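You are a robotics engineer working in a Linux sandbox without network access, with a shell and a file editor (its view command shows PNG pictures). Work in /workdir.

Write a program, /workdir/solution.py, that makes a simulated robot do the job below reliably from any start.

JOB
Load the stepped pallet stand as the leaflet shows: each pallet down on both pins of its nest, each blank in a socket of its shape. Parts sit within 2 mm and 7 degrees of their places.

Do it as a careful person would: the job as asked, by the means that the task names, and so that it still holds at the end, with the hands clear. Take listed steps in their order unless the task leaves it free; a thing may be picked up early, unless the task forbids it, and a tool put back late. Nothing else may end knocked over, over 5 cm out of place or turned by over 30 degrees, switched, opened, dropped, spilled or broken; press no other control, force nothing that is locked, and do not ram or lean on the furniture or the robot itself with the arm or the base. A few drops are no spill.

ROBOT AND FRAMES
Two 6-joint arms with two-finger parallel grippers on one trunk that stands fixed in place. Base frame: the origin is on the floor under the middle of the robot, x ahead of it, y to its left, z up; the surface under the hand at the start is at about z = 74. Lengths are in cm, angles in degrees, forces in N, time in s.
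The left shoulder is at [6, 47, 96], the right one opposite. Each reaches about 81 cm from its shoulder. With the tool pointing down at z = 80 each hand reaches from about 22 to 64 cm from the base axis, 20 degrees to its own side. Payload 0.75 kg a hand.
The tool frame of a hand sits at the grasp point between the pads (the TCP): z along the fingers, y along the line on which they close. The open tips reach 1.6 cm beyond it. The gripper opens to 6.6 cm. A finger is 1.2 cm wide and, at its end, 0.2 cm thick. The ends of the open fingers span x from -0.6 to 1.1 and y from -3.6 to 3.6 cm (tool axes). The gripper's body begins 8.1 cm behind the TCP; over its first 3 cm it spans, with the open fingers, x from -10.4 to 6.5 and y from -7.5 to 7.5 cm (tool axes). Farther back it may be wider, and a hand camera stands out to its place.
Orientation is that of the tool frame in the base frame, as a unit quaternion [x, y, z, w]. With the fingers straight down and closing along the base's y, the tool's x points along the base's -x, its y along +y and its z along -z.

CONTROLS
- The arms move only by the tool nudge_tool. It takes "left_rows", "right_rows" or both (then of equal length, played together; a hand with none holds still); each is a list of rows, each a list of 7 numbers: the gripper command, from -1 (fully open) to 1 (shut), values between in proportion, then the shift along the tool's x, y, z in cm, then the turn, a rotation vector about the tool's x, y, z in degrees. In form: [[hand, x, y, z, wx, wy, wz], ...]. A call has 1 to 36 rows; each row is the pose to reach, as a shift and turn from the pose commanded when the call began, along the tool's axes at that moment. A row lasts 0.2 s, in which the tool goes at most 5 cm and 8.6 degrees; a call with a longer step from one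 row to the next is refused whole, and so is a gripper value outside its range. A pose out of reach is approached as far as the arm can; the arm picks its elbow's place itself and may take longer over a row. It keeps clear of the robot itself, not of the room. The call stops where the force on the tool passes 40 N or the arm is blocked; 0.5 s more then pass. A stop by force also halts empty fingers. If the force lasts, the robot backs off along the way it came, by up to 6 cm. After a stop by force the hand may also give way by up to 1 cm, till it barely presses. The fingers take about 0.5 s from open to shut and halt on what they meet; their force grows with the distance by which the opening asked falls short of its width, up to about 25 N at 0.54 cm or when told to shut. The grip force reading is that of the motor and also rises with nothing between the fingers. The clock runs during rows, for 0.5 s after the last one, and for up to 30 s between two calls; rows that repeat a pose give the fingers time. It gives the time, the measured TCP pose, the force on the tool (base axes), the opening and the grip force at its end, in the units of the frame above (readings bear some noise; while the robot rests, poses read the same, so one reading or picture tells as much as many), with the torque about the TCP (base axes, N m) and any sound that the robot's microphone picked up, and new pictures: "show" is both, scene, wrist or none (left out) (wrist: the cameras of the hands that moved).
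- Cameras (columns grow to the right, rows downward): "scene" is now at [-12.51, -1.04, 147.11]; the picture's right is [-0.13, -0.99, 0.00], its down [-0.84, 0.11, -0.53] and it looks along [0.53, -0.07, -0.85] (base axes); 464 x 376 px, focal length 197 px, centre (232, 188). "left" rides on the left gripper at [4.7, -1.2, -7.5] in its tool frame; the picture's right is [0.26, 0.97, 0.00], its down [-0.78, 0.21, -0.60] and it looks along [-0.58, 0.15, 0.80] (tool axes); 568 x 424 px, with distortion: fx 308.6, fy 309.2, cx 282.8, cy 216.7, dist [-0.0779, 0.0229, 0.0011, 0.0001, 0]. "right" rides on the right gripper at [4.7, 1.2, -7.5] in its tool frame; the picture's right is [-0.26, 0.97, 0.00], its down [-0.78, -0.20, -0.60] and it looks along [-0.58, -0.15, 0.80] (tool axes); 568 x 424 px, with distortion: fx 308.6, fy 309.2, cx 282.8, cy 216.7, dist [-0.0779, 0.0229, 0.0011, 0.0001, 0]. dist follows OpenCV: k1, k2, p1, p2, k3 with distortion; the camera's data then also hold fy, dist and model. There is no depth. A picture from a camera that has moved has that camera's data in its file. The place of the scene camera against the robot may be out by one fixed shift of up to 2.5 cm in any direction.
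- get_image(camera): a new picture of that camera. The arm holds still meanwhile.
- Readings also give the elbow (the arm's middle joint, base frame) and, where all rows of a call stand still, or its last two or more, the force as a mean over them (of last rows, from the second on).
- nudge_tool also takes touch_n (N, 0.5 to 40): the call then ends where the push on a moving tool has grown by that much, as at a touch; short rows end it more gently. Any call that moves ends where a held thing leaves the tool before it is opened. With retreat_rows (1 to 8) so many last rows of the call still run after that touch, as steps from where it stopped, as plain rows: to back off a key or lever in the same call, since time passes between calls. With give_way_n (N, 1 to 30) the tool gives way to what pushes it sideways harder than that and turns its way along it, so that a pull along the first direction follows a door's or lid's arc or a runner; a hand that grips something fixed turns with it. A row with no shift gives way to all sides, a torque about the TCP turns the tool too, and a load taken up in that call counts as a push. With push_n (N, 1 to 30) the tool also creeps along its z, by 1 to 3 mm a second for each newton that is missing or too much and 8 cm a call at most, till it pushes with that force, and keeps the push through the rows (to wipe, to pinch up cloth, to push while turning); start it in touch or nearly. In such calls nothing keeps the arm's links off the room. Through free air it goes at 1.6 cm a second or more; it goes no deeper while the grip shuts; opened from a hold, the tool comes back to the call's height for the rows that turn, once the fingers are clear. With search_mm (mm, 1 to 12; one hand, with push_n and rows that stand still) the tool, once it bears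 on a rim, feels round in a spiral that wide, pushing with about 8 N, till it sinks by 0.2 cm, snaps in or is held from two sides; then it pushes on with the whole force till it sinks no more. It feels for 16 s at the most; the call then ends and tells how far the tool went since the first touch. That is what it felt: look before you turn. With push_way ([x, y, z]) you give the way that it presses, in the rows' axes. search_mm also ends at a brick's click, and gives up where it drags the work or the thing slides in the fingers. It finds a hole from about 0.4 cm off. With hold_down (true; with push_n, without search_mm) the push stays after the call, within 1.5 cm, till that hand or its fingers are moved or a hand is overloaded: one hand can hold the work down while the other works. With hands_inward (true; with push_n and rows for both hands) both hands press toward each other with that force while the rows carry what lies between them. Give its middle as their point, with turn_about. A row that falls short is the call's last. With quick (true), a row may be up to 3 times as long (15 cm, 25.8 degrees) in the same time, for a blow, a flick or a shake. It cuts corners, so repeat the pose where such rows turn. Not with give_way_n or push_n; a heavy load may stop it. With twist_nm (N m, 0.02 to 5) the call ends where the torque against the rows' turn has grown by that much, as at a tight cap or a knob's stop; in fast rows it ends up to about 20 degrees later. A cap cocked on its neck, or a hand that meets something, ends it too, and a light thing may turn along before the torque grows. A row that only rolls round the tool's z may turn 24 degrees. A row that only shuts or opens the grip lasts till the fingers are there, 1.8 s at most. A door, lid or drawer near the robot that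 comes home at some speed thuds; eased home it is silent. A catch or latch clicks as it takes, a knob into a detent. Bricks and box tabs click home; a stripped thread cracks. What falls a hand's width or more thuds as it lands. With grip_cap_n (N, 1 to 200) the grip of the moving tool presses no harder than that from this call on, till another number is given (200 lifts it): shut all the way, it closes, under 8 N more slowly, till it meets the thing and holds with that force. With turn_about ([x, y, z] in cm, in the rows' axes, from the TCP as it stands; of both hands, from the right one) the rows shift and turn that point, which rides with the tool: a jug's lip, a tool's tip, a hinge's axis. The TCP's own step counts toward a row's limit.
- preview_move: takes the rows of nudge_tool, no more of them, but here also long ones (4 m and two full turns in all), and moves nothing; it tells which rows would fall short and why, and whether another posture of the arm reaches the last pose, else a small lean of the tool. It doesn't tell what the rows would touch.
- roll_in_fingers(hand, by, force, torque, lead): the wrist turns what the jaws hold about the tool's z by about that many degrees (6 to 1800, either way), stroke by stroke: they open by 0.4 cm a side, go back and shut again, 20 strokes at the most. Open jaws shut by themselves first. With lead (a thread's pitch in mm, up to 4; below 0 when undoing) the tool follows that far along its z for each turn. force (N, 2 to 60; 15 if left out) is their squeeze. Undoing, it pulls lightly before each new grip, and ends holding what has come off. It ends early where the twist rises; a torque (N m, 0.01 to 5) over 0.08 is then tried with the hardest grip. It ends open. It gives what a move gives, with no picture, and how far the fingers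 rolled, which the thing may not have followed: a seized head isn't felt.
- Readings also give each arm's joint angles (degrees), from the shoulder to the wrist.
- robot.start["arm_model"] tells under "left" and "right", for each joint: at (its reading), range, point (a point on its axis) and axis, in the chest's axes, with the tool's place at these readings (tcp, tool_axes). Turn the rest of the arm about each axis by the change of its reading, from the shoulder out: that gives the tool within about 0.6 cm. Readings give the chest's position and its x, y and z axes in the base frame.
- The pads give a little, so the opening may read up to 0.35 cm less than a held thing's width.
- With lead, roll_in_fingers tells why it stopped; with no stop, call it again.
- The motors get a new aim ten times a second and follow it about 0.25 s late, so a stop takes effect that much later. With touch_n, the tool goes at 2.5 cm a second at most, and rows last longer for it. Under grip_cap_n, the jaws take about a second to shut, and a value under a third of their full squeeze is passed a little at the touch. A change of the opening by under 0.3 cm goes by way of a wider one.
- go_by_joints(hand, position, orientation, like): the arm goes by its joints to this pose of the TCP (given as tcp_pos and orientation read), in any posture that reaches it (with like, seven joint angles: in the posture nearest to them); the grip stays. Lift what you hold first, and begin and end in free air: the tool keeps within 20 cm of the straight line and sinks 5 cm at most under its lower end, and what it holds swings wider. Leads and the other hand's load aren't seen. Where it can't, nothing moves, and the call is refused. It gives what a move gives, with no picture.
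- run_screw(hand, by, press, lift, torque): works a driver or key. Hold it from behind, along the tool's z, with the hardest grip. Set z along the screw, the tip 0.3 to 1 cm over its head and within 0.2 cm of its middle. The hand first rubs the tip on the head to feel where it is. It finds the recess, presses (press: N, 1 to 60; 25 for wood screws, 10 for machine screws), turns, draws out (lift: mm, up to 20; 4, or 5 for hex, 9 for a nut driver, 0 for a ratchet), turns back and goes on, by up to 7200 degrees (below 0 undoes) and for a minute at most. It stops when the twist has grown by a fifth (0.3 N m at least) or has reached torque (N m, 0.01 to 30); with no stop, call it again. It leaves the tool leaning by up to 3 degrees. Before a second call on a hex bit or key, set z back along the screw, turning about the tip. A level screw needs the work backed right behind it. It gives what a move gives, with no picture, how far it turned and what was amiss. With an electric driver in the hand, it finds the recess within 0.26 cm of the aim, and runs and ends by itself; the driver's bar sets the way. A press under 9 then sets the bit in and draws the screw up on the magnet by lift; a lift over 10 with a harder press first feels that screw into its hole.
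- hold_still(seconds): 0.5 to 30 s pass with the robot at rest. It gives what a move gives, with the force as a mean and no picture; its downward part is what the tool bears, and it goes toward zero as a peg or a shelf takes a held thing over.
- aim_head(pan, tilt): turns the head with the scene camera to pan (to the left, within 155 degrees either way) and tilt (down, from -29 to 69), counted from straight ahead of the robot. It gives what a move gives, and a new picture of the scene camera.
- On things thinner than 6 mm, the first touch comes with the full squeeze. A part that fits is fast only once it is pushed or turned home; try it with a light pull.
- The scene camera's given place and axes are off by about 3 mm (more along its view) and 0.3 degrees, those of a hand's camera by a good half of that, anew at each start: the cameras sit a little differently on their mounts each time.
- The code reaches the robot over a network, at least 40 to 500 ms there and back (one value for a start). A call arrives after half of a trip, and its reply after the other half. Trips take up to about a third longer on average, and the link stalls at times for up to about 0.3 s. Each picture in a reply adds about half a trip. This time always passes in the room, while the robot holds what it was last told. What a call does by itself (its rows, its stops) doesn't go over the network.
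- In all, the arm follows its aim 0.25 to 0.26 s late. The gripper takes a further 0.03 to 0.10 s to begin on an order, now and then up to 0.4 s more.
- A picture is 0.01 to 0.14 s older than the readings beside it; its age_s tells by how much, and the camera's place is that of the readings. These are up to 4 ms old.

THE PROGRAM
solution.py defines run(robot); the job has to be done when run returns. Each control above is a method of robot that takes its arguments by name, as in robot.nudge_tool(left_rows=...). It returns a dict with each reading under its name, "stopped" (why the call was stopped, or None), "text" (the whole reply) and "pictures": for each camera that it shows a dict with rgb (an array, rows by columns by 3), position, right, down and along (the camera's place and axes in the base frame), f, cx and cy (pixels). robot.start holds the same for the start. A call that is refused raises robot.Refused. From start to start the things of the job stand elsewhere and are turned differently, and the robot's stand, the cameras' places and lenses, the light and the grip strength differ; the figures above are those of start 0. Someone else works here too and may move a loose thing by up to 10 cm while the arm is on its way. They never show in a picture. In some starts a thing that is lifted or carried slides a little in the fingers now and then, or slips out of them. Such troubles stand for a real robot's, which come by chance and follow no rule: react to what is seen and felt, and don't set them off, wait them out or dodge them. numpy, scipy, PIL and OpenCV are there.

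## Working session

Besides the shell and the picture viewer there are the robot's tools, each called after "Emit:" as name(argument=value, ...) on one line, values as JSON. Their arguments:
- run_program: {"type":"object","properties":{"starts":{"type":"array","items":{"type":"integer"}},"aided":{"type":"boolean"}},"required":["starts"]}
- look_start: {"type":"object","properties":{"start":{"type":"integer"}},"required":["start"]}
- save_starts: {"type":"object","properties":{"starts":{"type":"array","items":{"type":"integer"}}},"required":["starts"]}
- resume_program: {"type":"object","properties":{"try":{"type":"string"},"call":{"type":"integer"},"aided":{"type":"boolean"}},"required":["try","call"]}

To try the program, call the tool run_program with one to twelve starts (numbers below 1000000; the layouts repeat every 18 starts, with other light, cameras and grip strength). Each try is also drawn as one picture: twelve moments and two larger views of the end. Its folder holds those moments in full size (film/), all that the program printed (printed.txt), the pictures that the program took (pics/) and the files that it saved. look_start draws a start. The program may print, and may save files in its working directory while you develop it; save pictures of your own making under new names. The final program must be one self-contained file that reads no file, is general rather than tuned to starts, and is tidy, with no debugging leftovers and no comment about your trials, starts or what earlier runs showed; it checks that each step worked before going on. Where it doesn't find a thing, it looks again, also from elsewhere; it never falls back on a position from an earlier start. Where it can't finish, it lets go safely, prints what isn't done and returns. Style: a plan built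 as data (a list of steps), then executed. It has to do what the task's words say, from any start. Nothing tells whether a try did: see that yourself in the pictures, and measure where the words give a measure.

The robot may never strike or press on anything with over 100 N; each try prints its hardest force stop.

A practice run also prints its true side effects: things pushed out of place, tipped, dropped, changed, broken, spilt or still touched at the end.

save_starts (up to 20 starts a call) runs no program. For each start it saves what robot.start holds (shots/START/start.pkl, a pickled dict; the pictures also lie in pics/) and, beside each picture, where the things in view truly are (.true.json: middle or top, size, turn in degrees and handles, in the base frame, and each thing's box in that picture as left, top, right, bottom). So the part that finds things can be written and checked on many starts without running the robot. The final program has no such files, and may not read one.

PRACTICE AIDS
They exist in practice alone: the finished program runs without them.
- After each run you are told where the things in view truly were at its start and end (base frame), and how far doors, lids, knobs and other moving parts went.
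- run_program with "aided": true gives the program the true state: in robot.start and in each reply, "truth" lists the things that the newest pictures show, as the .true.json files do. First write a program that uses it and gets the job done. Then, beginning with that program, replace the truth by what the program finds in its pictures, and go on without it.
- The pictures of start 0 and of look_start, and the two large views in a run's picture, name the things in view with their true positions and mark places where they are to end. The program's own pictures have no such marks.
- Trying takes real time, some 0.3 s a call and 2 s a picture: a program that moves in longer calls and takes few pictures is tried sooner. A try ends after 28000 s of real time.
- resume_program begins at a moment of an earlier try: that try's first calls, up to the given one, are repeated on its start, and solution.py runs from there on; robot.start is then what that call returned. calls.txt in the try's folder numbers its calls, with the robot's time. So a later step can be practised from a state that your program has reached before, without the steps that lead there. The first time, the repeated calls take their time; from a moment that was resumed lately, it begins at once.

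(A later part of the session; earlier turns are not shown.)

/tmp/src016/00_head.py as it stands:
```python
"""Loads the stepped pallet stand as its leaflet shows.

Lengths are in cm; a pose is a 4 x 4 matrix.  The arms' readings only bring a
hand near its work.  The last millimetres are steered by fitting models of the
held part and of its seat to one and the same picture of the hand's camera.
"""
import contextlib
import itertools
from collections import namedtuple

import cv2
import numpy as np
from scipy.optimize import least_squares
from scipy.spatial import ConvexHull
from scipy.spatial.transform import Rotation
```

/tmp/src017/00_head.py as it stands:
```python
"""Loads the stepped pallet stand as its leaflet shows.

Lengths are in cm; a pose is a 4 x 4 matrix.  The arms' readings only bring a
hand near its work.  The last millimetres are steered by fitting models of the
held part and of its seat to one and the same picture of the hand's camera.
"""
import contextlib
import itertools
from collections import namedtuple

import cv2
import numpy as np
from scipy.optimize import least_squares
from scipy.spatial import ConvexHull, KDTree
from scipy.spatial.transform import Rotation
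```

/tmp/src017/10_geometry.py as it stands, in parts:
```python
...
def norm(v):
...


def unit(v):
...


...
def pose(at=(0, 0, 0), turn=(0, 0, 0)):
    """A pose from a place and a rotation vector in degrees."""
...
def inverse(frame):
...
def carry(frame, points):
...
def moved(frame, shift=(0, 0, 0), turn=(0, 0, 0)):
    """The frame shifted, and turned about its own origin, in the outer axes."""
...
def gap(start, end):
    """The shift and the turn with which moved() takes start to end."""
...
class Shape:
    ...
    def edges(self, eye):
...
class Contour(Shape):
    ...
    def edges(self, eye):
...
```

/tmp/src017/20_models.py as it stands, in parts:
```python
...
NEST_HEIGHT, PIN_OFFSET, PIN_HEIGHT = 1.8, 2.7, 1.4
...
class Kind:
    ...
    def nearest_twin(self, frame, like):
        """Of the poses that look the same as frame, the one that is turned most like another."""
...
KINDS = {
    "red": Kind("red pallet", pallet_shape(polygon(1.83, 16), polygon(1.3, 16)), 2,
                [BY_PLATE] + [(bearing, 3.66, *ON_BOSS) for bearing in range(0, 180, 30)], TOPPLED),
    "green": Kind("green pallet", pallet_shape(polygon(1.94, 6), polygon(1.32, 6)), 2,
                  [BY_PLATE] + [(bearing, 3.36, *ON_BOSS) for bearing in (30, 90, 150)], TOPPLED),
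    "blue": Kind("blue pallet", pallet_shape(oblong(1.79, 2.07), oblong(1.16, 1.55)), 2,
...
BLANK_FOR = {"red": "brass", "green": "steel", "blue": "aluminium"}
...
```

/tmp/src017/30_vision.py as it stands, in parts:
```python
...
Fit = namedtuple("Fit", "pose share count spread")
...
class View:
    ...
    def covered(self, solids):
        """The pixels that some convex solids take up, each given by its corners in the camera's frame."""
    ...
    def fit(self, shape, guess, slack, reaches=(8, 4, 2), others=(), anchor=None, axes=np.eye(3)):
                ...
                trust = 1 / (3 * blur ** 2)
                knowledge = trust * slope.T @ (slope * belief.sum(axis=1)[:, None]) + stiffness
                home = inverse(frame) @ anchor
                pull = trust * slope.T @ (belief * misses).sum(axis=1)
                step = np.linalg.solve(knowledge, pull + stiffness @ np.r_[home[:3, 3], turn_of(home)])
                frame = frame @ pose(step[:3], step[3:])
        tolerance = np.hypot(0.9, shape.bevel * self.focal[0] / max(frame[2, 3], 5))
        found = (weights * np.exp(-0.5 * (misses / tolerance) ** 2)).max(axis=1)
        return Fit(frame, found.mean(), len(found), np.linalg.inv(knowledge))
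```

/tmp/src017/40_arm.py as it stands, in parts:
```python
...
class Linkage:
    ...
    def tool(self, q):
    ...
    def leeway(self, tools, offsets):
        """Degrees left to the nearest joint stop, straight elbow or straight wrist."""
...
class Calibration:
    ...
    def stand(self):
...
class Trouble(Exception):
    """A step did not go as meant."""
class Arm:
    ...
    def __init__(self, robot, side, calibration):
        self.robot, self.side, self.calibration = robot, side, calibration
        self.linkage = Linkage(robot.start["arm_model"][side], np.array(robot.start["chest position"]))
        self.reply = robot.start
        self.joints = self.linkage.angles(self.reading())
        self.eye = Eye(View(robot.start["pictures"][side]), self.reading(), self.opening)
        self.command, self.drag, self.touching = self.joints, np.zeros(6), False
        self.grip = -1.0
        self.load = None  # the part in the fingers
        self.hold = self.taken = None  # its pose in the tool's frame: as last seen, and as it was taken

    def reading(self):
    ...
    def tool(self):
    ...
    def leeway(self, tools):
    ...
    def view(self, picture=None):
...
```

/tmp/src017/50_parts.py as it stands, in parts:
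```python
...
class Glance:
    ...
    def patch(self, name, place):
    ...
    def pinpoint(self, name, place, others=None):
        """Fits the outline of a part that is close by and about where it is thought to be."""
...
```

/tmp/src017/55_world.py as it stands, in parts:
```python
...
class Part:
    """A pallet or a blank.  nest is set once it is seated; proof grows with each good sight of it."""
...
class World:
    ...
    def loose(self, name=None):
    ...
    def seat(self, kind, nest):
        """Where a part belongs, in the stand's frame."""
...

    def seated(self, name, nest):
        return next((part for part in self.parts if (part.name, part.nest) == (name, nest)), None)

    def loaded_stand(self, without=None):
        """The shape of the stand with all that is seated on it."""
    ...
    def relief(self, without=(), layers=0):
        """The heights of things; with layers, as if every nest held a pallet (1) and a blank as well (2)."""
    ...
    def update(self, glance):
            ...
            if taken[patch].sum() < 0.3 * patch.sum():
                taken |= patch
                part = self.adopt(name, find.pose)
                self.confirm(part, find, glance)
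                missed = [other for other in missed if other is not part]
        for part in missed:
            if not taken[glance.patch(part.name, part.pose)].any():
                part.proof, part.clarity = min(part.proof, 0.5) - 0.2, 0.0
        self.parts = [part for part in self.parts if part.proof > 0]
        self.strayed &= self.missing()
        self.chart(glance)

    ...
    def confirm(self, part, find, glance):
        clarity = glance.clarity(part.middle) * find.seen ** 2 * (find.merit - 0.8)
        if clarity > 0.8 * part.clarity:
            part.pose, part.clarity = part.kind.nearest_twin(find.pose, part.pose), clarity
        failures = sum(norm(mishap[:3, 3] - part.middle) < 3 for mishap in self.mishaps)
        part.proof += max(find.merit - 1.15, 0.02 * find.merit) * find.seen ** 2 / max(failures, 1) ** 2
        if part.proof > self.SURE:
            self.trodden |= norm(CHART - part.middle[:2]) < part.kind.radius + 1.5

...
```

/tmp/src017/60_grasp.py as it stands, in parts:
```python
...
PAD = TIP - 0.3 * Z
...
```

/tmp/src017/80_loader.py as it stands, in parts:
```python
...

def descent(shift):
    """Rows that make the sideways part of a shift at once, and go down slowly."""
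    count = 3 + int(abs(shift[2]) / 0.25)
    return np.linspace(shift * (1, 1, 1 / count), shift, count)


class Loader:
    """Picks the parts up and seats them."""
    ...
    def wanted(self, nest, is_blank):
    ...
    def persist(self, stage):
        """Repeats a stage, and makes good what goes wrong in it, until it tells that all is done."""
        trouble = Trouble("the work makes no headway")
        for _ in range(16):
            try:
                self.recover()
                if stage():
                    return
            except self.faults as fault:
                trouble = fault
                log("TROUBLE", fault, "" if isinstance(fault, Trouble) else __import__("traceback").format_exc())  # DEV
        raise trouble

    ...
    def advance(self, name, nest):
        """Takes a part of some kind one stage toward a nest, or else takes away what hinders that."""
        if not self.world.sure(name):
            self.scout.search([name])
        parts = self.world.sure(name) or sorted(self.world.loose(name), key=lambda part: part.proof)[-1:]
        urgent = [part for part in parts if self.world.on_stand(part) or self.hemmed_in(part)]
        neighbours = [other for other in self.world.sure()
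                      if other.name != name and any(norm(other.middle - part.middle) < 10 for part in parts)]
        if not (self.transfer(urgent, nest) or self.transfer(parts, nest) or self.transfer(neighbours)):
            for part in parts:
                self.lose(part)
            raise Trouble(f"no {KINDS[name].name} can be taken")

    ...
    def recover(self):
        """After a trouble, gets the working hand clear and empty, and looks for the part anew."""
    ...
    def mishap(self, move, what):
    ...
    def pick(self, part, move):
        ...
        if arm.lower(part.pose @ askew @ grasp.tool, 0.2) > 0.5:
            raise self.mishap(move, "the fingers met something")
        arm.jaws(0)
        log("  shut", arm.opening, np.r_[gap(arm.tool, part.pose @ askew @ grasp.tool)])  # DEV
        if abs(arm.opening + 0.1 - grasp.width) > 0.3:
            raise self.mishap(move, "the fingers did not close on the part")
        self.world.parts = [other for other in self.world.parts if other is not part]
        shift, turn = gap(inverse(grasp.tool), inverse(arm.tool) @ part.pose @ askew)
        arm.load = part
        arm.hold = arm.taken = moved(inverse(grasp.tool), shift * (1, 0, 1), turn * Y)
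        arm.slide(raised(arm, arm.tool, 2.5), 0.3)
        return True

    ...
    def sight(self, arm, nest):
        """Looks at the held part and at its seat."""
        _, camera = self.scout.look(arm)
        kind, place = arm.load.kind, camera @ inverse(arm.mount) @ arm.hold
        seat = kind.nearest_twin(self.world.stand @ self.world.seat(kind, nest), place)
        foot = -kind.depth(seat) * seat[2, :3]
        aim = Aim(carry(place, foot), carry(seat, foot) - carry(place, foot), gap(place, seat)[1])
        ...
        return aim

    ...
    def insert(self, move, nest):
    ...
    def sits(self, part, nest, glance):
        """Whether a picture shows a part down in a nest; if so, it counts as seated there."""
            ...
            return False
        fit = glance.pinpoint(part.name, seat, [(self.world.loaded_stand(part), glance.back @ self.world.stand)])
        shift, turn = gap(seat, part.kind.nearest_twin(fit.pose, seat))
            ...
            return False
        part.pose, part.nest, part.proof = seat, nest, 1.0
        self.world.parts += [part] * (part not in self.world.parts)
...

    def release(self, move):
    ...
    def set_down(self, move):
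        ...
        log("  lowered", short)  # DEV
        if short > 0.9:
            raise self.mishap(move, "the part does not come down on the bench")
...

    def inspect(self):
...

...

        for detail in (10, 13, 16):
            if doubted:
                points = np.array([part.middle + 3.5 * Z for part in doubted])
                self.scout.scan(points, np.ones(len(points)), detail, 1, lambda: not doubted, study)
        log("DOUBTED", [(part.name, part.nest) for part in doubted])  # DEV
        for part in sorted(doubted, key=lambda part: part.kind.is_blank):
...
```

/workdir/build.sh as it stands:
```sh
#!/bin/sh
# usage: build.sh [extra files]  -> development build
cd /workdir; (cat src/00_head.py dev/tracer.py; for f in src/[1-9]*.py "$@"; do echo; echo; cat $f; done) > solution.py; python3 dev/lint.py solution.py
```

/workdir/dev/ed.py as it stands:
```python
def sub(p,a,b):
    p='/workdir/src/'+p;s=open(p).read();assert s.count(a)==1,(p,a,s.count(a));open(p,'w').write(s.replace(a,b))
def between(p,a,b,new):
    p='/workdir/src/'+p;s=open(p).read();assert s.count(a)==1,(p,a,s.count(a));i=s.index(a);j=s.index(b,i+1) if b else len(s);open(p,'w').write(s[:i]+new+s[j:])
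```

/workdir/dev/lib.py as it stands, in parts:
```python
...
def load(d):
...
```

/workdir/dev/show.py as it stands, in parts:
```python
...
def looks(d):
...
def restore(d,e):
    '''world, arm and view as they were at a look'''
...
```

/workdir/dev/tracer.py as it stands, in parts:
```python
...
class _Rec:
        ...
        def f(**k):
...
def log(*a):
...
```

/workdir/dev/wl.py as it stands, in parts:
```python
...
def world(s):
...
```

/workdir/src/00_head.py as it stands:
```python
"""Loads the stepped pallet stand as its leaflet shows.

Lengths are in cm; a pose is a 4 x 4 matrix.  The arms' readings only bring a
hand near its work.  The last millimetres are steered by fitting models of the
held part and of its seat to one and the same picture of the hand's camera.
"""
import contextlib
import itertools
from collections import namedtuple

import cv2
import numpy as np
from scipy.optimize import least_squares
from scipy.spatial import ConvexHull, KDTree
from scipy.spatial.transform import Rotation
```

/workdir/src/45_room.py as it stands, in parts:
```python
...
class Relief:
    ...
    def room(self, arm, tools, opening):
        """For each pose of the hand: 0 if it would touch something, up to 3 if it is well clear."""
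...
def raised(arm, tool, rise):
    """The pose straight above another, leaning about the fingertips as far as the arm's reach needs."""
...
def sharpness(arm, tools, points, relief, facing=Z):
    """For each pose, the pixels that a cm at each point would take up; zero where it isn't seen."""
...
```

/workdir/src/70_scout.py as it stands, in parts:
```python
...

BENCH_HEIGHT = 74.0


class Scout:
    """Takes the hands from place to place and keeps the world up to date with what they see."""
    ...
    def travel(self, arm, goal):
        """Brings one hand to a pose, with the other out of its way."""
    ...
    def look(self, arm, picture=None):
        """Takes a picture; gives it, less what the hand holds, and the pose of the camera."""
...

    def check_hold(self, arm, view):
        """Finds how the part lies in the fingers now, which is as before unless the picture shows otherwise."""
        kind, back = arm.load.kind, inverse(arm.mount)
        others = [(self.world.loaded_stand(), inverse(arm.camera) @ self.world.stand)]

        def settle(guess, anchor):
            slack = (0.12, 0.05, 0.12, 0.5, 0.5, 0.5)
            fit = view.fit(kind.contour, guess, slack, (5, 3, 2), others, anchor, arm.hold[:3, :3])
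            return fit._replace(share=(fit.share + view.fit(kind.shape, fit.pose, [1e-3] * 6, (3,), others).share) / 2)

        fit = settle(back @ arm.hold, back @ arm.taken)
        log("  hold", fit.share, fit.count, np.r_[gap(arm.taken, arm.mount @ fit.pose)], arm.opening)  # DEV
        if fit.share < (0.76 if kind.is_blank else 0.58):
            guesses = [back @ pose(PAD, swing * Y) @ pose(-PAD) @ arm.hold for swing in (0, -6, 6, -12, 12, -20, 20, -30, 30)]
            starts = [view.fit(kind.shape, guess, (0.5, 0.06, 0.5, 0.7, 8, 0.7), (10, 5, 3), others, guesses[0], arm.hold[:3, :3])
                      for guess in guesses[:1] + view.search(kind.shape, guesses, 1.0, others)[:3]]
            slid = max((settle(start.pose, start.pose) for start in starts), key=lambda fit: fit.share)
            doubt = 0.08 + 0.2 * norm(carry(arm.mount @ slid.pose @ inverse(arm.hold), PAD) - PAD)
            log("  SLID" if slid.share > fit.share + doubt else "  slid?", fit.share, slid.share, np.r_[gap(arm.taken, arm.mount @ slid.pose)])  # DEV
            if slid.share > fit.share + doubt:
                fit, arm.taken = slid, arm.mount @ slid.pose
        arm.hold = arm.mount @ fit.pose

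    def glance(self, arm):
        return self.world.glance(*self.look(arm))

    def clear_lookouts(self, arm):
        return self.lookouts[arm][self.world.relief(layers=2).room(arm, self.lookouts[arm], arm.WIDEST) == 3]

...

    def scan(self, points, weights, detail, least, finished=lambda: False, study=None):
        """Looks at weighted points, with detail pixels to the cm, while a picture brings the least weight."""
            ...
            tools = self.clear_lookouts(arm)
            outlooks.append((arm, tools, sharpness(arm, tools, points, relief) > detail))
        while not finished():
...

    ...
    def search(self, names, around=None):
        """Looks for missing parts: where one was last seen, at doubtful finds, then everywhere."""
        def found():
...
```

```bash
cat /tmp/bash_jobs.1000/a95a65862bb3/stdout /tmp/bash_jobs.1000/a95a65862bb3/stderr; cp /tmp/a.pkl /tmp/sa.pkl; cp /tmp/b.pkl /tmp/sb.pkl
```

```text
==> /tmp/a.txt <==

==> /tmp/b.txt <==
['share', 'across', 'z', 'turn', 'tight', 'inner', 'td', 'fa', 'fd', 'ft', 'slant']
332 [0.6  0.11 0.37 0.36 0.5  0.48 0.13 0.14 0.53 1.84 0.13]
721 [0.51 0.25 0.02 0.22 0.21 0.2  0.03 0.24 0.24 0.87 0.58]
725 [0.76 0.19 0.16 0.9  0.66 0.6  0.07 0.13 0.31 2.97 0.48]
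727 [ 0.78  0.2  -0.05  0.54  0.75  0.68  0.06  0.17  0.66  2.7   0.46]
0 red 60 nofit 0
[[ 0.64  0.01 -0.02  0.25  0.61  0.6   0.01  0.01  0.01  0.57  0.1 ]
 [ 0.7   0.04  0.03  0.67  0.69  0.68  0.03  0.05  0.06  1.08  0.34]
 [ 0.8   0.07  0.08  1.15  0.78  0.78  0.06  0.08  0.11  2.48  0.7 ]]
0 green 59 nofit 3
[[ 0.66  0.01 -0.02  0.18  0.65  0.65  0.01  0.01  0.01  0.31  0.1 ]
 [ 0.74  0.03  0.02  0.53  0.74  0.74  0.03  0.03  0.05  0.91  0.33]
 [ 0.79  0.07  0.09  0.9   0.78  0.78  0.06  0.07  0.11  1.49  0.67]]
0 blue 58 nofit 15
[[ 0.61  0.01 -0.02  0.15  0.6   0.6   0.01  0.01  0.02  0.16  0.11]
 [ 0.7   0.03  0.03  0.35  0.7   0.7   0.04  0.04  0.05  0.73  0.33]
 [ 0.79  0.11  0.14  0.62  0.79  0.79  0.11  0.12  0.16  1.63  0.72]]
0 brass 59 nofit 1
[[ 0.68  0.01 -0.22  0.01  0.62  0.79  0.01  0.01  0.04  0.57  0.11]
 [ 0.84  0.04 -0.09  0.04  0.8   0.9   0.04  0.05  0.18  1.93  0.33]
 [ 0.94  0.1   0.01  0.13  0.93  0.94  0.07  0.13  0.57  5.34  0.47]]
0 steel 59 nofit 0
[[ 0.8   0.01 -0.12  0.06  0.78  0.73  0.01  0.01  0.04  0.69  0.11]
 [ 0.89  0.03 -0.06  0.35  0.88  0.83  0.03  0.05  0.09  1.58  0.33]
 [ 0.95  0.06  0.03  1.28  0.94  0.88  0.06  0.12  0.24  5.73  0.44]]
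0 aluminium 54 nofit 0
[[ 0.78  0.01 -0.1   0.05  0.76  0.82  0.01  0.01  0.02  0.64  0.21]
 [ 0.91  0.03 -0.03  0.24  0.9   0.88  0.03  0.04  0.07  1.78  0.33]
 [ 0.96  0.07  0.04  0.88  0.96  0.91  0.06  0.08  0.2   3.47  0.56]]
1 red 505 nofit 3
[[ 0.57  0.   -0.06  0.11  0.56  0.56  0.01  0.01  0.03  0.5   0.18]
 [ 0.76  0.03  0.06  0.45  0.75  0.75  0.03  0.05  0.12  1.71  0.54]
 [ 0.91  0.1   0.28  1.02  0.91  0.91  0.06  0.15  0.51  5.94  0.87]]
1 green 456 nofit 2
[[ 0.59  0.   -0.07  0.12  0.6   0.59  0.    0.01  0.02  0.27  0.15]
 [ 0.78  0.02  0.02  0.36  0.78  0.78  0.02  0.03  0.08  1.03  0.54]
 [ 0.9   0.06  0.16  0.78  0.91  0.91  0.05  0.11  0.36  3.38  0.86]]
1 blue 462 nofit 1
[[ 0.56  0.01 -0.07  0.09  0.55  0.55  0.01  0.01  0.03  0.3   0.1 ]
 [ 0.74  0.02  0.04  0.36  0.73  0.73  0.02  0.04  0.1   1.19  0.55]
 [ 0.89  0.07  0.21  0.81  0.89  0.89  0.05  0.14  0.5   5.52  0.84]]
1 brass 283 nofit 0
[[ 0.59  0.01 -0.21  0.    0.54  0.73  0.01  0.01  0.06  0.34  0.2 ]
 [ 0.77  0.05 -0.07  0.03  0.74  0.83  0.03  0.06  0.28  1.99  0.48]
 [ 0.92  0.12  0.01  0.31  0.89  0.92  0.07  0.13  0.91  5.41  0.84]]
1 steel 262 nofit 1
[[ 0.6   0.01 -0.14  0.04  0.57  0.59  0.    0.01  0.03  0.36  0.16]
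 [ 0.84  0.04 -0.02  0.82  0.83  0.74  0.03  0.05  0.12  1.89  0.49]
 [ 0.95  0.1   0.07  3.1   0.95  0.85  0.06  0.12  0.41  4.73  0.9 ]]
1 aluminium 270 nofit 2
[[ 0.66  0.01 -0.15  0.03  0.6   0.68  0.01  0.01  0.02  0.33  0.08]
 [ 0.84  0.04 -0.02  0.34  0.82  0.81  0.03  0.04  0.11  1.44  0.47]
 [ 0.98  0.14  0.06  1.57  0.97  0.92  0.06  0.13  0.41  4.74  0.85]]

real	10m45.896s
user	13m20.050s
sys	0m11.751s
```

```bash
cd /workdir; export OMP_NUM_THREADS=1 OPENBLAS_NUM_THREADS=1; cat > dev/si3.py <<'E'
from lib import *
R=pickle.load(open('/tmp/sa.pkl','rb'))+pickle.load(open('/tmp/sb.pkl','rb'))
R=[r for r in R if not(r['d'].endswith('34') and r['name']=='aluminium' and r['nest']==(2,2))]
old=lambda f,b:f['count']>=40 and f['share']>=.45 and f['across']<=.16 and f['dist']<=.4 and f['turn']<=6
def mk(tb,tp,ac=.15,ds=.35): return lambda f,b:f['count']>=40 and (f['tight']+f['inner'])/2>=(tb if b else tp) and f['across']<=ac and f['dist']<=ds and f['turn']<=6
for nm,rule in(('old',old),('.66 .55',mk(.66,.55)),('.7 .58',mk(.7,.58)),('only tight .68 .56',mk(.68,.56,9,9))):
    print(nm)
    for insp in(0,1):
        for b in(0,1):
            for lo,hi in((0,.3),(.3,1)):
                Q=[r for r in R if KINDS[r['name']].is_blank==b and r['insp']==insp and lo<=r['pos']['slant']<hi]
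                print('  ',insp,b,lo,len(Q),np.array([np.mean([rule(r['pos'],b) for r in Q])]+[np.mean([rule(r['neg'][k],b) for r in Q]) for k in('z4','z12','t10','t20')]))
print([(r['d'][5:],r['n'],r['name'][:3],round((r['pos']['tight']+r['pos']['inner'])/2,2)) for r in R if not r['insp'] and not mk(.68,.57)(r['pos'],KINDS[r['name']].is_blank)])
E
python3 dev/si3.py
```

```text
old
   0 0 0 54 [1.   0.2  0.2  0.   0.02]
   0 0 0.3 123 [1.   0.09 0.05 0.02 0.  ]
   0 1 0 41 [1.   0.93 0.   0.05 0.05]
   0 1 0.3 131 [1.   0.5  0.02 0.05 0.02]
   1 0 0 273 [1.   0.41 0.18 0.01 0.04]
   1 0 0.3 1150 [0.99 0.07 0.49 0.01 0.03]
   1 1 0 140 [0.98 0.93 0.09 0.07 0.03]
   1 1 0.3 675 [0.99 0.1  0.04 0.04 0.01]
.66 .55
   0 0 0 54 [1.   0.   0.04 0.   0.  ]
   0 0 0.3 123 [1. 0. 0. 0. 0.]
   0 1 0 41 [1.   0.76 0.   0.   0.  ]
   0 1 0.3 131 [0.99 0.22 0.   0.02 0.  ]
   1 0 0 273 [0.95 0.23 0.13 0.01 0.  ]
   1 0 0.3 1150 [0.98 0.04 0.21 0.01 0.  ]
   1 1 0 140 [0.95 0.82 0.05 0.01 0.  ]
   1 1 0.3 675 [0.93 0.04 0.   0.01 0.  ]
.7 .58
   0 0 0 54 [1. 0. 0. 0. 0.]
   0 0 0.3 123 [0.98 0.   0.   0.   0.  ]
   0 1 0 41 [1.   0.63 0.   0.   0.  ]
   0 1 0.3 131 [0.98 0.2  0.   0.02 0.  ]
   1 0 0 273 [0.89 0.2  0.11 0.01 0.  ]
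   1 0 0.3 1150 [0.96 0.03 0.15 0.01 0.  ]
   1 1 0 140 [0.92 0.79 0.04 0.   0.  ]
   1 1 0.3 675 [0.84 0.04 0.   0.01 0.  ]
only tight .68 .56
   0 0 0 54 [1.   0.   0.02 0.   0.  ]
   0 0 0.3 123 [1. 0. 0. 0. 0.]
   0 1 0 41 [1.   0.85 0.05 0.   0.  ]
   0 1 0.3 131 [0.99 0.27 0.   0.04 0.  ]
   1 0 0 273 [0.95 0.63 0.37 0.03 0.02]
   1 0 0.3 1150 [0.98 0.34 0.22 0.01 0.01]
   1 1 0 140 [0.96 0.86 0.11 0.01 0.  ]
   1 1 0.3 675 [0.89 0.09 0.   0.02 0.  ]
[('016_start10', 61, 'blu', np.float64(0.56)), ('017_start23', 1044, 'bra', np.float64(0.65))]
```

```bash
cd /workdir/dev; export OMP_NUM_THREADS=1 OPENBLAS_NUM_THREADS=1; python3 - <<'E'
from ed import *
sub('30_vision.py','''        return Fit(frame, found.mean(), len(found), np.linalg.inv(knowledge))
''','''        return Fit(frame, found.mean(), len(found), np.linalg.inv(knowledge))

    def match(self, kind, guess, slack, others, **springs):
        """Fits a part by its contour, and rates the fit by all its edges."""
        fit = self.fit(kind.contour, guess, slack, (5, 3, 2), others, **springs)
        whole = self.fit(kind.shape, fit.pose, [1e-3] * 6, (3,), others)
        return fit._replace(share=(fit.share + whole.share) / 2, count=whole.count)
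''')
between('70_scout.py','    def check_hold(','    def glance(','''    def check_hold(self, arm, view):
        """Finds how the part lies in the fingers; the farther it would have slid, the more proof that needs."""
        kind, back, axes = arm.load.kind, inverse(arm.mount), arm.hold[:3, :3]
        others = [(self.world.loaded_stand(), inverse(arm.camera) @ self.world.stand)]

        def settle(guess, anchor=None):
            return view.match(kind, guess, (0.12, 0.05, 0.12, 0.5, 0.5, 0.5), others, anchor=anchor, axes=axes)

        def worth(fit):
            slide = norm(carry(arm.mount @ fit.pose @ inverse(arm.holds[0]), PAD) - PAD)
            return 0.3 + (fit.share - 0.3) * min(fit.count / (kept.count + 1), 1.2) - 0.15 * slide

        fit = kept = settle(back @ arm.hold, back @ arm.holds[-1])
        log("  hold", fit.share, fit.count, np.r_[gap(arm.holds[0], arm.mount @ fit.pose)], arm.opening)  # DEV
        if worth(kept) < (0.75 if kind.is_blank else 0.57):
            starts = [back @ arm.hold]
            for drop in (0, 0.9):
                guesses = [back @ pose(PAD + drop * Z, swing * Y) @ pose(-PAD) @ arm.holds[0] for swing in SWINGS]
                starts += view.search(kind.shape, guesses, 1.0, others)[:3]
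            slid = max((settle(view.fit(kind.shape, start, (0.5, 0.06, 0.5, 0.7, 8, 0.7), (10, 5, 3), others,
                                        back @ arm.holds[0], axes).pose) for start in starts), key=worth)
            log("  SLID" if worth(slid) > worth(kept) + 0.08 else "  slid?", fit.share, slid.share, fit.count, slid.count, np.r_[gap(arm.holds[0], arm.mount @ slid.pose)])  # DEV
            if worth(slid) > worth(kept) + 0.08:
                fit = slid
                arm.holds.append(arm.mount @ slid.pose)
        arm.hold, arm.hold_share = arm.mount @ fit.pose, fit.share

''')
sub('70_scout.py','BENCH_HEIGHT = 74.0\n','BENCH_HEIGHT = 74.0\nSWINGS = (0, -6, 6, -12, 12, -20, 20, -28, 28, -36, 36)\n')
sub('40_arm.py','''        self.hold = self.taken = None  # its pose in the tool's frame: as last seen, and as it was taken
''','''        self.hold, self.hold_share = None, 0.0  # its pose in the tool's frame, and how well that was last seen
        self.holds = []  # that pose as it was taken, and after each slide
''')
sub('80_loader.py','''        arm.load = part
        arm.hold = arm.taken = moved(inverse(grasp.tool), shift * (1, 0, 1), turn * Y)
''','''        arm.load, arm.hold = part, moved(inverse(grasp.tool), shift * (1, 0, 1), turn * Y)
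        arm.holds = [arm.hold]
''')
E
cat > hold3.py <<'E'
from show import *
import lib
# replays the recorded carries that had a slide
sc=Scout.__new__(Scout)
def lg(*x):
    if x[0]!='  hold': print('   ',n,x[0],np.round(x[1:5],2),x[5])
lib.log=lg
for d in sys.argv[1:]:
    L=looks(d);ns=sorted(L);marks={int(l.split()[0]) for l in open(d+'/out.txt') if 'SLID' in l or 'slid?' in l and float(l.split()[4])-float(l.split()[3])>.12}
    for _,g in itertools.groupby(ns,lambda n:L[n]['load']):
        g=list(g)
        if not marks&set(g): continue
        print(d,L[g[0]]['load']);hold=None
        for n in g[:8]:
            e=L[n];W,a,v=restore(d,e);sc.world=W;a.load=Part(e['load'],None)
            if hold is None:
                ln=[l for l in open(d+'/out.txt') if l.startswith('%d '%n) and ('SLID' in l or ' hold ' in l)][-1];x=np.array(ln.split('[')[1].split(']')[0].split(),float)
                hold=a.hold=moved(e['hold'],-x[:3],-x[3:]);a.holds=[hold]
            sc.check_hold(a,v);a.load=None
        print('  end',round(a.hold_share,2),np.r_[gap(hold,a.hold)])
E
cd ..; (python3 dev/hold3.py runs/016_start* > /tmp/a.txt 2>&1 & python3 dev/hold3.py runs/017_start* > /tmp/b.txt 2>&1; wait); cat /tmp/a.txt /tmp/b.txt | grep -v "slid?" | tr -s ' '
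```

```text
runs/016_start10 red
 99 SLID [ 0.11 0.68 291. 232. ] [ 0.24 0.02 -0.01 0.3 23.59 -0.07]
 end 0.52 [ 0.23 0.03 -0.01 -0.12 23.72 -0.02]
runs/016_start11 green
 129 SLID [ 0.47 0.63 407. 408. ] [ 0.16 -0.02 0.07 -0.33 -0.25 -0.17]
 end 0.66 [ 0.13 -0.03 0.12 -0.41 -0.45 -0.22]
runs/016_start11 steel
 400 SLID [ 0.18 0.89 96. 96. ] [ 0.28 -0.06 0.05 0.14 -0.65 0.03]
 end 0.85 [ 0.3 -0.05 0.04 0.17 -0.61 0.08]
runs/016_start14 blue
 345 SLID [ 0.23 0.77 361. 388. ] [-0.32 -0.06 1.04 2.07 -5.56 0.47]
 end 0.71 [-0.1 -0.04 1.03 1.62 -1.47 0.16]
runs/016_start14 aluminium
 end 0.84 [-0.09 0.03 -0.11 0.17 -0.01 -0.24]
runs/016_start14 aluminium
 end 0.83 [ 0.05 0.01 -0.08 0.21 0.03 -0.19]
runs/016_start3 green
 64 SLID [ 0.44 0.74 373. 372. ] [ 0.2 -0.01 0.11 -0.02 0.74 -0.18]
 end 0.7 [ 0.18 0. 0.12 -0.05 0.43 -0.12]
runs/016_start3 steel
 396 SLID [ 0.52 0.74 82. 88. ] [ 0.36 -0.03 -0.13 -0.12 0.06 0.67]
 end 0.9 [ 0.38 -0.03 -0.15 -0.08 0.57 0.75]
runs/016_start9 red
 198 SLID [ 0.28 0.75 337. 330. ] [-0.15 -0.05 1.42 0.23 -5.71 -0.14]
 202 SLID [ 0.35 0.7 333. 350. ] [-0.16 -0.01 0.73 -0.35 -3.01 0.02]
 end 0.74 [-0.17 -0.01 0.74 -0.42 -3.19 0.03]
runs/016_start9 green
 286 SLID [ 0.42 0.73 368. 390. ] [-0.1 -0.03 0.61 0.3 -1.59 -0.01]
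 end 0.73 [-0.1 -0.03 0.61 0.2 -1.15 -0.05]
runs/017_start18 blue
 288 SLID [ 0.24 0.79 280. 278. ] [ 0.3 0.02 0.45 -0.26 1.82 -0.16]
 end 0.76 [ 0.27 0.03 0.45 -0.5 -0.05 -0.17]
runs/017_start22 blue
 351 SLID [ 0.22 0.68 394. 425. ] [ 0.02 -0.05 1.72 -0.65 -1.33 -1.08]
 357 SLID [ 0.43 0.71 425. 397. ] [-0.23 -0.09 1.74 0.73 -7.58 -0.3 ]
 370 SLID [ 0.28 0.67 394. 395. ] [ -0.51 -0.02 1.06 -1.2 -15.15 -1.1 ]
 end 0.67 [ -0.51 -0.02 1.06 -1.2 -15.15 -1.1 ]
runs/017_start23 blue
 258 SLID [ 0.18 0.65 399. 248. ] [ 0.58 0.01 -0.08 -0.15 34.47 0.24]
 end 0.65 [ 0.58 0.01 -0.08 -0.15 34.47 0.24]
runs/017_start23 red
 416 SLID [ 0.29 0.61 237. 239. ] [-0.51 0. 0.42 -0.43 -0.3 -0.09]
 end 0.61 [-0.51 0. 0.42 -0.43 -0.3 -0.09]
runs/017_start23 red
 434 SLID [ 0.15 0.47 244. 133. ] [ 0.3 -0.01 -0.47 1.55 16.89 -1.59]
 end 0.47 [ 0.3 -0.01 -0.47 1.55 16.89 -1.59]
runs/017_start26 red
 137 SLID [ 0.46 0.63 371. 364. ] [ 0.26 0.01 -0.3 -0.17 -0.48 -3.18]
 end 0.7 [ 0.25 0. -0.27 -0.11 -1.19 -2.22]
runs/017_start26 steel
 end 0.83 [-0.03 0.03 0.26 0.04 -0.21 -0.09]
runs/017_start30 aluminium
 end 0.86 [-0.11 0.07 -0.06 0.12 0.06 0.08]
runs/017_start31 aluminium
 825 SLID [ 0.45 0.56 97. 120. ] [ 0.31 -0.23 0.58 0.7 12.94 -0.39]
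 end 0.85 [ 0.28 -0.23 0.63 0.74 12.94 -0.42]
runs/017_start34 aluminium
 318 SLID [ 0.26 0.84 113. 123. ] [ -0.89 -0.11 1.25 -0. -20.66 -0.52]
 320 SLID [ 0.75 0.89 122. 105. ] [ 0.2 0.06 0.25 -0.13 0.03 -0.29]
 end 0.89 [ 0.21 0.07 0.22 -0.09 0.11 -0.39]
runs/017_start35 blue
 180 SLID [ 0.35 0.7 413. 416. ] [ 0.15 0.01 1.18 -0.77 5.45 0.07]
 end 0.67 [ 0.14 0. 1.22 -0.44 5.57 -0.04]
```

```bash
cd /workdir/dev; export OMP_NUM_THREADS=1 OPENBLAS_NUM_THREADS=1; python3 - <<'E'
from ed import *
sub('70_scout.py','''            return 0.3 + (fit.share - 0.3) * min(fit.count / (kept.count + 1), 1.2) - 0.15 * slide
''','''            area, usual = (view.covered([carry(frame, kind.corners)]).sum() for frame in (fit.pose, back @ arm.holds[0]))
            return 0.3 + (fit.share - 0.3) * min(1.15 * area / (usual + 1), 1) - 0.15 * slide
''')
E
cat > hold4.py <<'E'
from show import *
import lib
# all recorded carries: false slides, and made-up slides
sc=Scout.__new__(Scout);rng=np.random.default_rng(1);lib.log=lambda *x:None;R=[]
for d in sys.argv[2:]:
    L=looks(d);ns=sorted(L);marks={int(l.split()[0]) for l in open(d+'/out.txt') if 'SLID' in l}
    for ld,g in itertools.groupby(ns,lambda n:L[n]['load']):
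        g=list(g)
        if not ld or marks&set(g) or len(g)<4: continue
        good=L[g[2]]['hold'];r=dict(d=d,n=g[0],name=ld)
        P=[np.eye(4)]+[pose(PAD+(rng.normal(0,.25),0,rng.uniform(0,1.2 if ld in BLANK_FOR else .7)),rng.normal(0,3)*Y)@pose(-PAD) if rng.random()<.5 else pose(PAD+rng.normal(0,.15,3)*(1,0,1),rng.uniform(-30,30)*Y)@pose(-PAD)]
        S=[dict(hold=inverse(p)@good,holds=[inverse(p)@good],err=[],share=[]) for p in P]
        for n in g[:3]:
            e=L[n];W,a,v=restore(d,e);sc.world=W
            for s in S:
                a.load=Part(ld,None);a.hold,a.holds=s['hold'],s['holds'];sc.check_hold(a,v);a.load=None;s['hold']=a.hold
                x,y=gap(good,KINDS[ld].nearest_twin(a.hold,good));s['err'].append((norm(x),norm(y)));s['share'].append(a.hold_share)
        r['S']=S;R.append(r)
pickle.dump(R,open(sys.argv[1],'wb'))
E
cat > hold5.py <<'E'
from lib import *
R=pickle.load(open('/tmp/a.pkl','rb'))+pickle.load(open('/tmp/b.pkl','rb'))
for n in KINDS:
    Q=[r for r in R if r['name']==n];E=np.array([r['S'][1]['err'] for r in Q]);bad=(E[...,0]>.3)|(E[...,1]>4)
    print(n[:5],len(Q),'false',[(r['d'][5:],r['n']) for r in Q if len(r['S'][0]['holds'])>1],'bad after 1,2,3',bad.mean(0),np.median(E[:,2],0),'minshare',np.min([r['S'][0]['share'] for r in Q],0),'bad:',np.array([[*r['S'][1]['err'][2],r['S'][1]['share'][2]] for r,b in zip(Q,bad) if b[2]]).tolist().__repr__()[:0],*[np.array([*r['S'][1]['err'][2],r['S'][1]['share'][2]]) for r,b in zip(Q,bad) if b[2]])
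E
cd ..; time (python3 dev/hold4.py /tmp/a.pkl runs/016_start{1,10,11,14,15} > /tmp/a.txt 2>&1 & python3 dev/hold4.py /tmp/b.pkl runs/016_start{2,3,6,7,9} > /tmp/b.txt 2>&1; wait); cat /tmp/a.txt /tmp/b.txt; python3 dev/hold5.py
```

```text
red 29 false [] bad after 1,2,3 [0. 0. 0.] [0.   0.08] minshare [0.56 0.57 0.56] bad: 
green 27 false [] bad after 1,2,3 [0.04 0.   0.  ] [0.  0.1] minshare [0.62 0.6  0.61] bad: 
blue 29 false [] bad after 1,2,3 [0.07 0.   0.  ] [0.01 0.22] minshare [0.58 0.57 0.56] bad: 
brass 29 false [] bad after 1,2,3 [0.07 0.07 0.07] [0.1  1.44] minshare [0.81 0.77 0.79] bad:  [0.23 9.4  0.8 ] [0.21 4.88 0.85]
steel 28 false [] bad after 1,2,3 [0.11 0.07 0.07] [0.05 0.77] minshare [0.82 0.78 0.73] bad:  [0.18 7.27 0.88] [0.54 3.88 0.72]
alumi 29 false [] bad after 1,2,3 [0.1  0.07 0.03] [0.03 0.6 ] minshare [0.55 0.75 0.73] bad:  [0.05 4.17 0.83]
real	0m58.878s
user	1m52.222s
sys	0m0.786s
```

```bash
cd /workdir; export OMP_NUM_THREADS=1 OPENBLAS_NUM_THREADS=1; cat > /tmp/t.py <<'E'
import sys;sys.path.insert(0,'/workdir/dev')
from lib import *
R=pickle.load(open('/tmp/sa.pkl','rb'))+pickle.load(open('/tmp/sb.pkl','rb'))
for d in sorted({r['d'] for r in R}):
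    print(d[5:].ljust(12),*[np.array([np.median([(r['pos']['tight']+r['pos']['inner'])/2 for r in R if r['d']==d and r['name']==n and r['insp']==i] or [0]) for n in KINDS]) for i in (0,1)])
E
python3 /tmp/t.py
```

```text
016_start1   [0.68 0.75 0.68 0.85 0.87 0.91] [0.78 0.79 0.77 0.76 0.76 0.83]
016_start10  [0.67 0.68 0.61 0.79 0.77 0.87] [0.68 0.73 0.67 0.74 0.72 0.79]
016_start11  [0.61 0.68 0.69 0.81 0.81 0.86] [0.69 0.74 0.68 0.74 0.73 0.78]
016_start14  [0.67 0.75 0.77 0.86 0.89 0.92] [0. 0. 0. 0. 0. 0.]
016_start15  [0.73 0.78 0.77 0.87 0.87 0.88] [0.77 0.81 0.76 0.82 0.84 0.86]
016_start2   [0.68 0.72 0.7  0.87 0.83 0.88] [0.7  0.76 0.69 0.73 0.73 0.77]
016_start3   [0.72 0.73 0.66 0.83 0.84 0.88] [0.77 0.76 0.73 0.77 0.78 0.82]
016_start6   [0.73 0.73 0.73 0.87 0.85 0.91] [0.78 0.78 0.76 0.85 0.82 0.86]
016_start7   [0.76 0.77 0.67 0.85 0.87 0.87] [0.8  0.81 0.77 0.79 0.81 0.82]
016_start9   [0.76 0.76 0.74 0.84 0.86 0.9 ] [0.78 0.81 0.77 0.77 0.82 0.83]
017_start18  [0.66 0.73 0.64 0.81 0.87 0.88] [0.74 0.81 0.76 0.74 0.74 0.76]
017_start22  [0.75 0.71 0.7  0.81 0.84 0.88] [0.74 0.77 0.71 0.82 0.81 0.89]
017_start23  [0.64 0.69 0.65 0.73 0.79 0.89] [0.72 0.76 0.71 0.77 0.74 0.79]
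017_start26  [0.73 0.72 0.68 0.87 0.87 0.83] [0.73 0.73 0.7  0.8  0.8  0.82]
017_start29  [0.72 0.76 0.7  0.9  0.88 0.89] [0.8  0.79 0.71 0.81 0.82 0.85]
017_start30  [0.77 0.76 0.73 0.8  0.85 0.9 ] [0.75 0.76 0.77 0.77 0.79 0.81]
017_start31  [0.66 0.72 0.68 0.81 0.84 0.87] [0.69 0.7  0.67 0.82 0.79 0.84]
017_start33  [0.65 0.73 0.73 0.82 0.78 0.84] [0.62 0.64 0.72 0.76 0.76 0.78]
017_start34  [0.68 0.76 0.69 0.76 0.85 0.9 ] [0.75 0.79 0.75 0.79 0.78 0.78]
017_start35  [0.72 0.72 0.77 0.92 0.84 0.89] [0.8  0.8  0.76 0.81 0.82 0.81]
```

```bash
cd /workdir/dev; export OMP_NUM_THREADS=1 OPENBLAS_NUM_THREADS=1; python3 - <<'E'
from ed import *
sub('70_scout.py','''        if worth(kept) < (0.75 if kind.is_blank else 0.57):
''','''        has_slid = len(arm.holds) > 1
        if has_slid or worth(kept) < (0.75 if kind.is_blank else 0.57):
''')
sub('70_scout.py','''if worth(slid) > worth(kept) + 0.08 else "  slid?"''','''if worth(slid) > worth(kept) + (0.02 if has_slid else 0.08) else "  slid?"''')
sub('70_scout.py','''            if worth(slid) > worth(kept) + 0.08:''','''            if worth(slid) > worth(kept) + (0.02 if has_slid else 0.08):''')
sub('70_scout.py','finished=lambda: False, study=None):','finished=lambda: False, study=None, facing=Z):')
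sub('70_scout.py','sharpness(arm, tools, points, relief) > detail','sharpness(arm, tools, points, relief, facing) > detail')
sub('55_world.py','''        failures = sum(norm(mishap[:3, 3] - part.middle) < 3 for mishap in self.mishaps)
        part.proof += max(find.merit - 1.15, 0.02 * find.merit) * find.seen ** 2 / max(failures, 1) ** 2
''','''        part.proof += max(find.merit - 1.15, 0.02 * find.merit) * (find.seen / max(self.failures(part.middle), 1)) ** 2
''')
sub('55_world.py','''    def seated(self, name, nest):''','''    def failures(self, point):
        return sum(norm(mishap[:3, 3] - point) < 3 for mishap in self.mishaps)

    def seated(self, name, nest):''')
sub('55_world.py','''        self.parts = [part for part in self.parts if part.proof > 0]
''','''        for one, rival in itertools.combinations(self.loose(), 2):
            if norm(one.middle - rival.middle) < 1.6 and min(one.proof, rival.proof) > 0:
                one.proof, rival.proof = one.proof - rival.proof, rival.proof - one.proof
        self.parts = [part for part in self.parts if part.proof > 0]
''')
sub('80_loader.py','''        _, camera = self.scout.look(arm)
        kind,''','''        _, camera = self.scout.look(arm)
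        if arm.hold_share < 0.42:
            raise Trouble("it is not clear how the part lies in the fingers")
        kind,''')
between('80_loader.py','''        fit = glance.pinpoint(part.name, seat, [''','''        part.pose, part.nest, part.proof = seat''','''        others = [(self.world.loaded_stand(part), glance.back @ self.world.stand)]
        snug = glance.view.match(part.kind, glance.back @ seat, (0.03, 0.03, 0.01, 0.2, 0.2, 1.5), others)
        shift, turn = gap(seat, part.kind.nearest_twin(glance.pinpoint(part.name, seat, others).pose, seat))
        across = norm(np.cross(shift, unit(gap(glance.camera, seat)[0])))  # a picture tells little about distance
        painted = glance.painted[glance.patch(part.name, seat) & glance.view.free]
        enough = (0.66 if part.kind.is_blank else 0.54) - 0.02 * min(self.world.failures(seat[:3, 3]), 5)
        log("  seated", part.name, nest, np.r_[shift, turn], across, snug.share, snug.count, painted.sum() / (len(painted) + 1))  # DEV
        if snug.count < 40 or snug.share < enough or (painted.mean() > 0.5) == part.kind.is_blank:
            return False
        if across > 0.15 or norm(shift) > 0.35 or norm(turn) > 6:
            return False
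''')
sub('80_loader.py','if short > 0.9:','if short > 2.5:')
sub('80_loader.py','''        for detail in (10, 13, 16):
            if doubted:
                points = np.array([part.middle + 3.5 * Z for part in doubted])
                self.scout.scan(points, np.ones(len(points)), detail, 1, lambda: not doubted, study)
''','''        for detail, side in ((9, -X), (9, Y), (9, -Y), (14, Z)):
            if doubted:
                points = np.array([part.middle + 3.5 * Z for part in doubted])
                self.scout.scan(points, np.ones(len(points)), detail, 1, lambda: not doubted, study, unit(side + 0.2 * Z))
''')
sub('80_loader.py','''        trouble = Trouble("the work makes no headway")
        for _ in range(16):
            try:
                self.recover()
                if stage():
                    return
            except self.faults as fault:
                trouble = fault
''','''        trouble, patience = Trouble("the work makes no headway"), 18
        while patience > 0:
            patience -= 1
            try:
                self.recover()
                if stage():
                    return
            except self.faults as fault:
                trouble, patience = fault, patience - 4 * isinstance(fault, Impasse)
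''')
sub('80_loader.py','raise Trouble(f"no {KINDS[name].name} can be taken")','raise Impasse(f"no {KINDS[name].name} can be taken")')
sub('80_loader.py','''def descent(shift):''','''class Impasse(Trouble):
    """No way to go on has been found, even after a search."""


def descent(shift):''')
E
cd ..; ./build.sh
```

```text
attr? suppress 2215
attr? query 1270
attr? format_exc 2230
attr? format_exc 1952
unused: ['yaw_of', 'terms', 'truth']
```

```bash
cd /workdir; cat > dev/exp11.py <<'E'
# practice only: lets some parts go askew on the mouth of their seat, and goes on after a failed step
_insert,_plan,_D=Loader.insert,plan,{'rng':None}
def _dinsert(s,move,nest):
    if _D['rng'] is None: _D['rng']=np.random.default_rng(int(s.scout.robot.start['pictures']['scene']['rgb'].sum()))
    rng=_D['rng'];arm,part=move.arm,move.arm.load
    if (part.name,nest) in _D or rng.random()>.3: _D[part.name,nest]=1;return _insert(s,move,nest)
    _D[part.name,nest]=1;b=part.kind.is_blank;depth=1.2 if b else 1.4
    s.scout.travel(arm,raised(arm,move.goal@move.grasp.tool,depth+2));aim=s.sight(arm,nest)
    off=pose(turn=rng.uniform(0,360)*Z)[:3,0]*rng.uniform(.1,.6);turn=np.zeros(3)
    if b: turn=arm.tool[:3,1]*rng.choice([0,rng.uniform(-22,22)])+rng.choice([0,rng.uniform(-25,25)])*Z
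    elif rng.random()<.6:
        yaw=rng.choice([-1,1])*rng.uniform(4,14);turn=yaw*Z;pin=s.world.stand[:3,0]*PIN_OFFSET*rng.choice([-1,1]);off=pin-carry(pose(turn=turn),pin)
    goal=pose(aim.foot+aim.shift+off+(depth+.15)*Z,turn)@pose(turn=aim.turn)@pose(-aim.foot)@arm.tool
    if arm.leeway(goal)<3 or s.world.relief().room(arm,goal[None],move.opening)[0]<1: return _insert(s,move,nest)
    arm.slide(goal,.2);log('INJECTED',part.name,nest,off,turn)
    s.release(move)
    if not s.sits(part,nest,s.scout.glance(arm)): raise s.mishap(move,"the part does not sit right")
Loader.insert=_dinsert
def plan(scout,loader):
    def soft(st):
        def f(*a):
            if a[1] and not scout.world.seated(loader.wanted(a[0],False),a[0]): return
            try: st.action(*a)
            except loader.faults as e: log('FAILED',st.what,e)
        return st._replace(action=f)
    return [soft(st) if st.what.startswith('seat') else st for st in _plan(scout,loader)]
E
./build.sh dev/exp11.py | tail -1
```

```text
unused: ['terms', 'yaw_of', 'truth']
```

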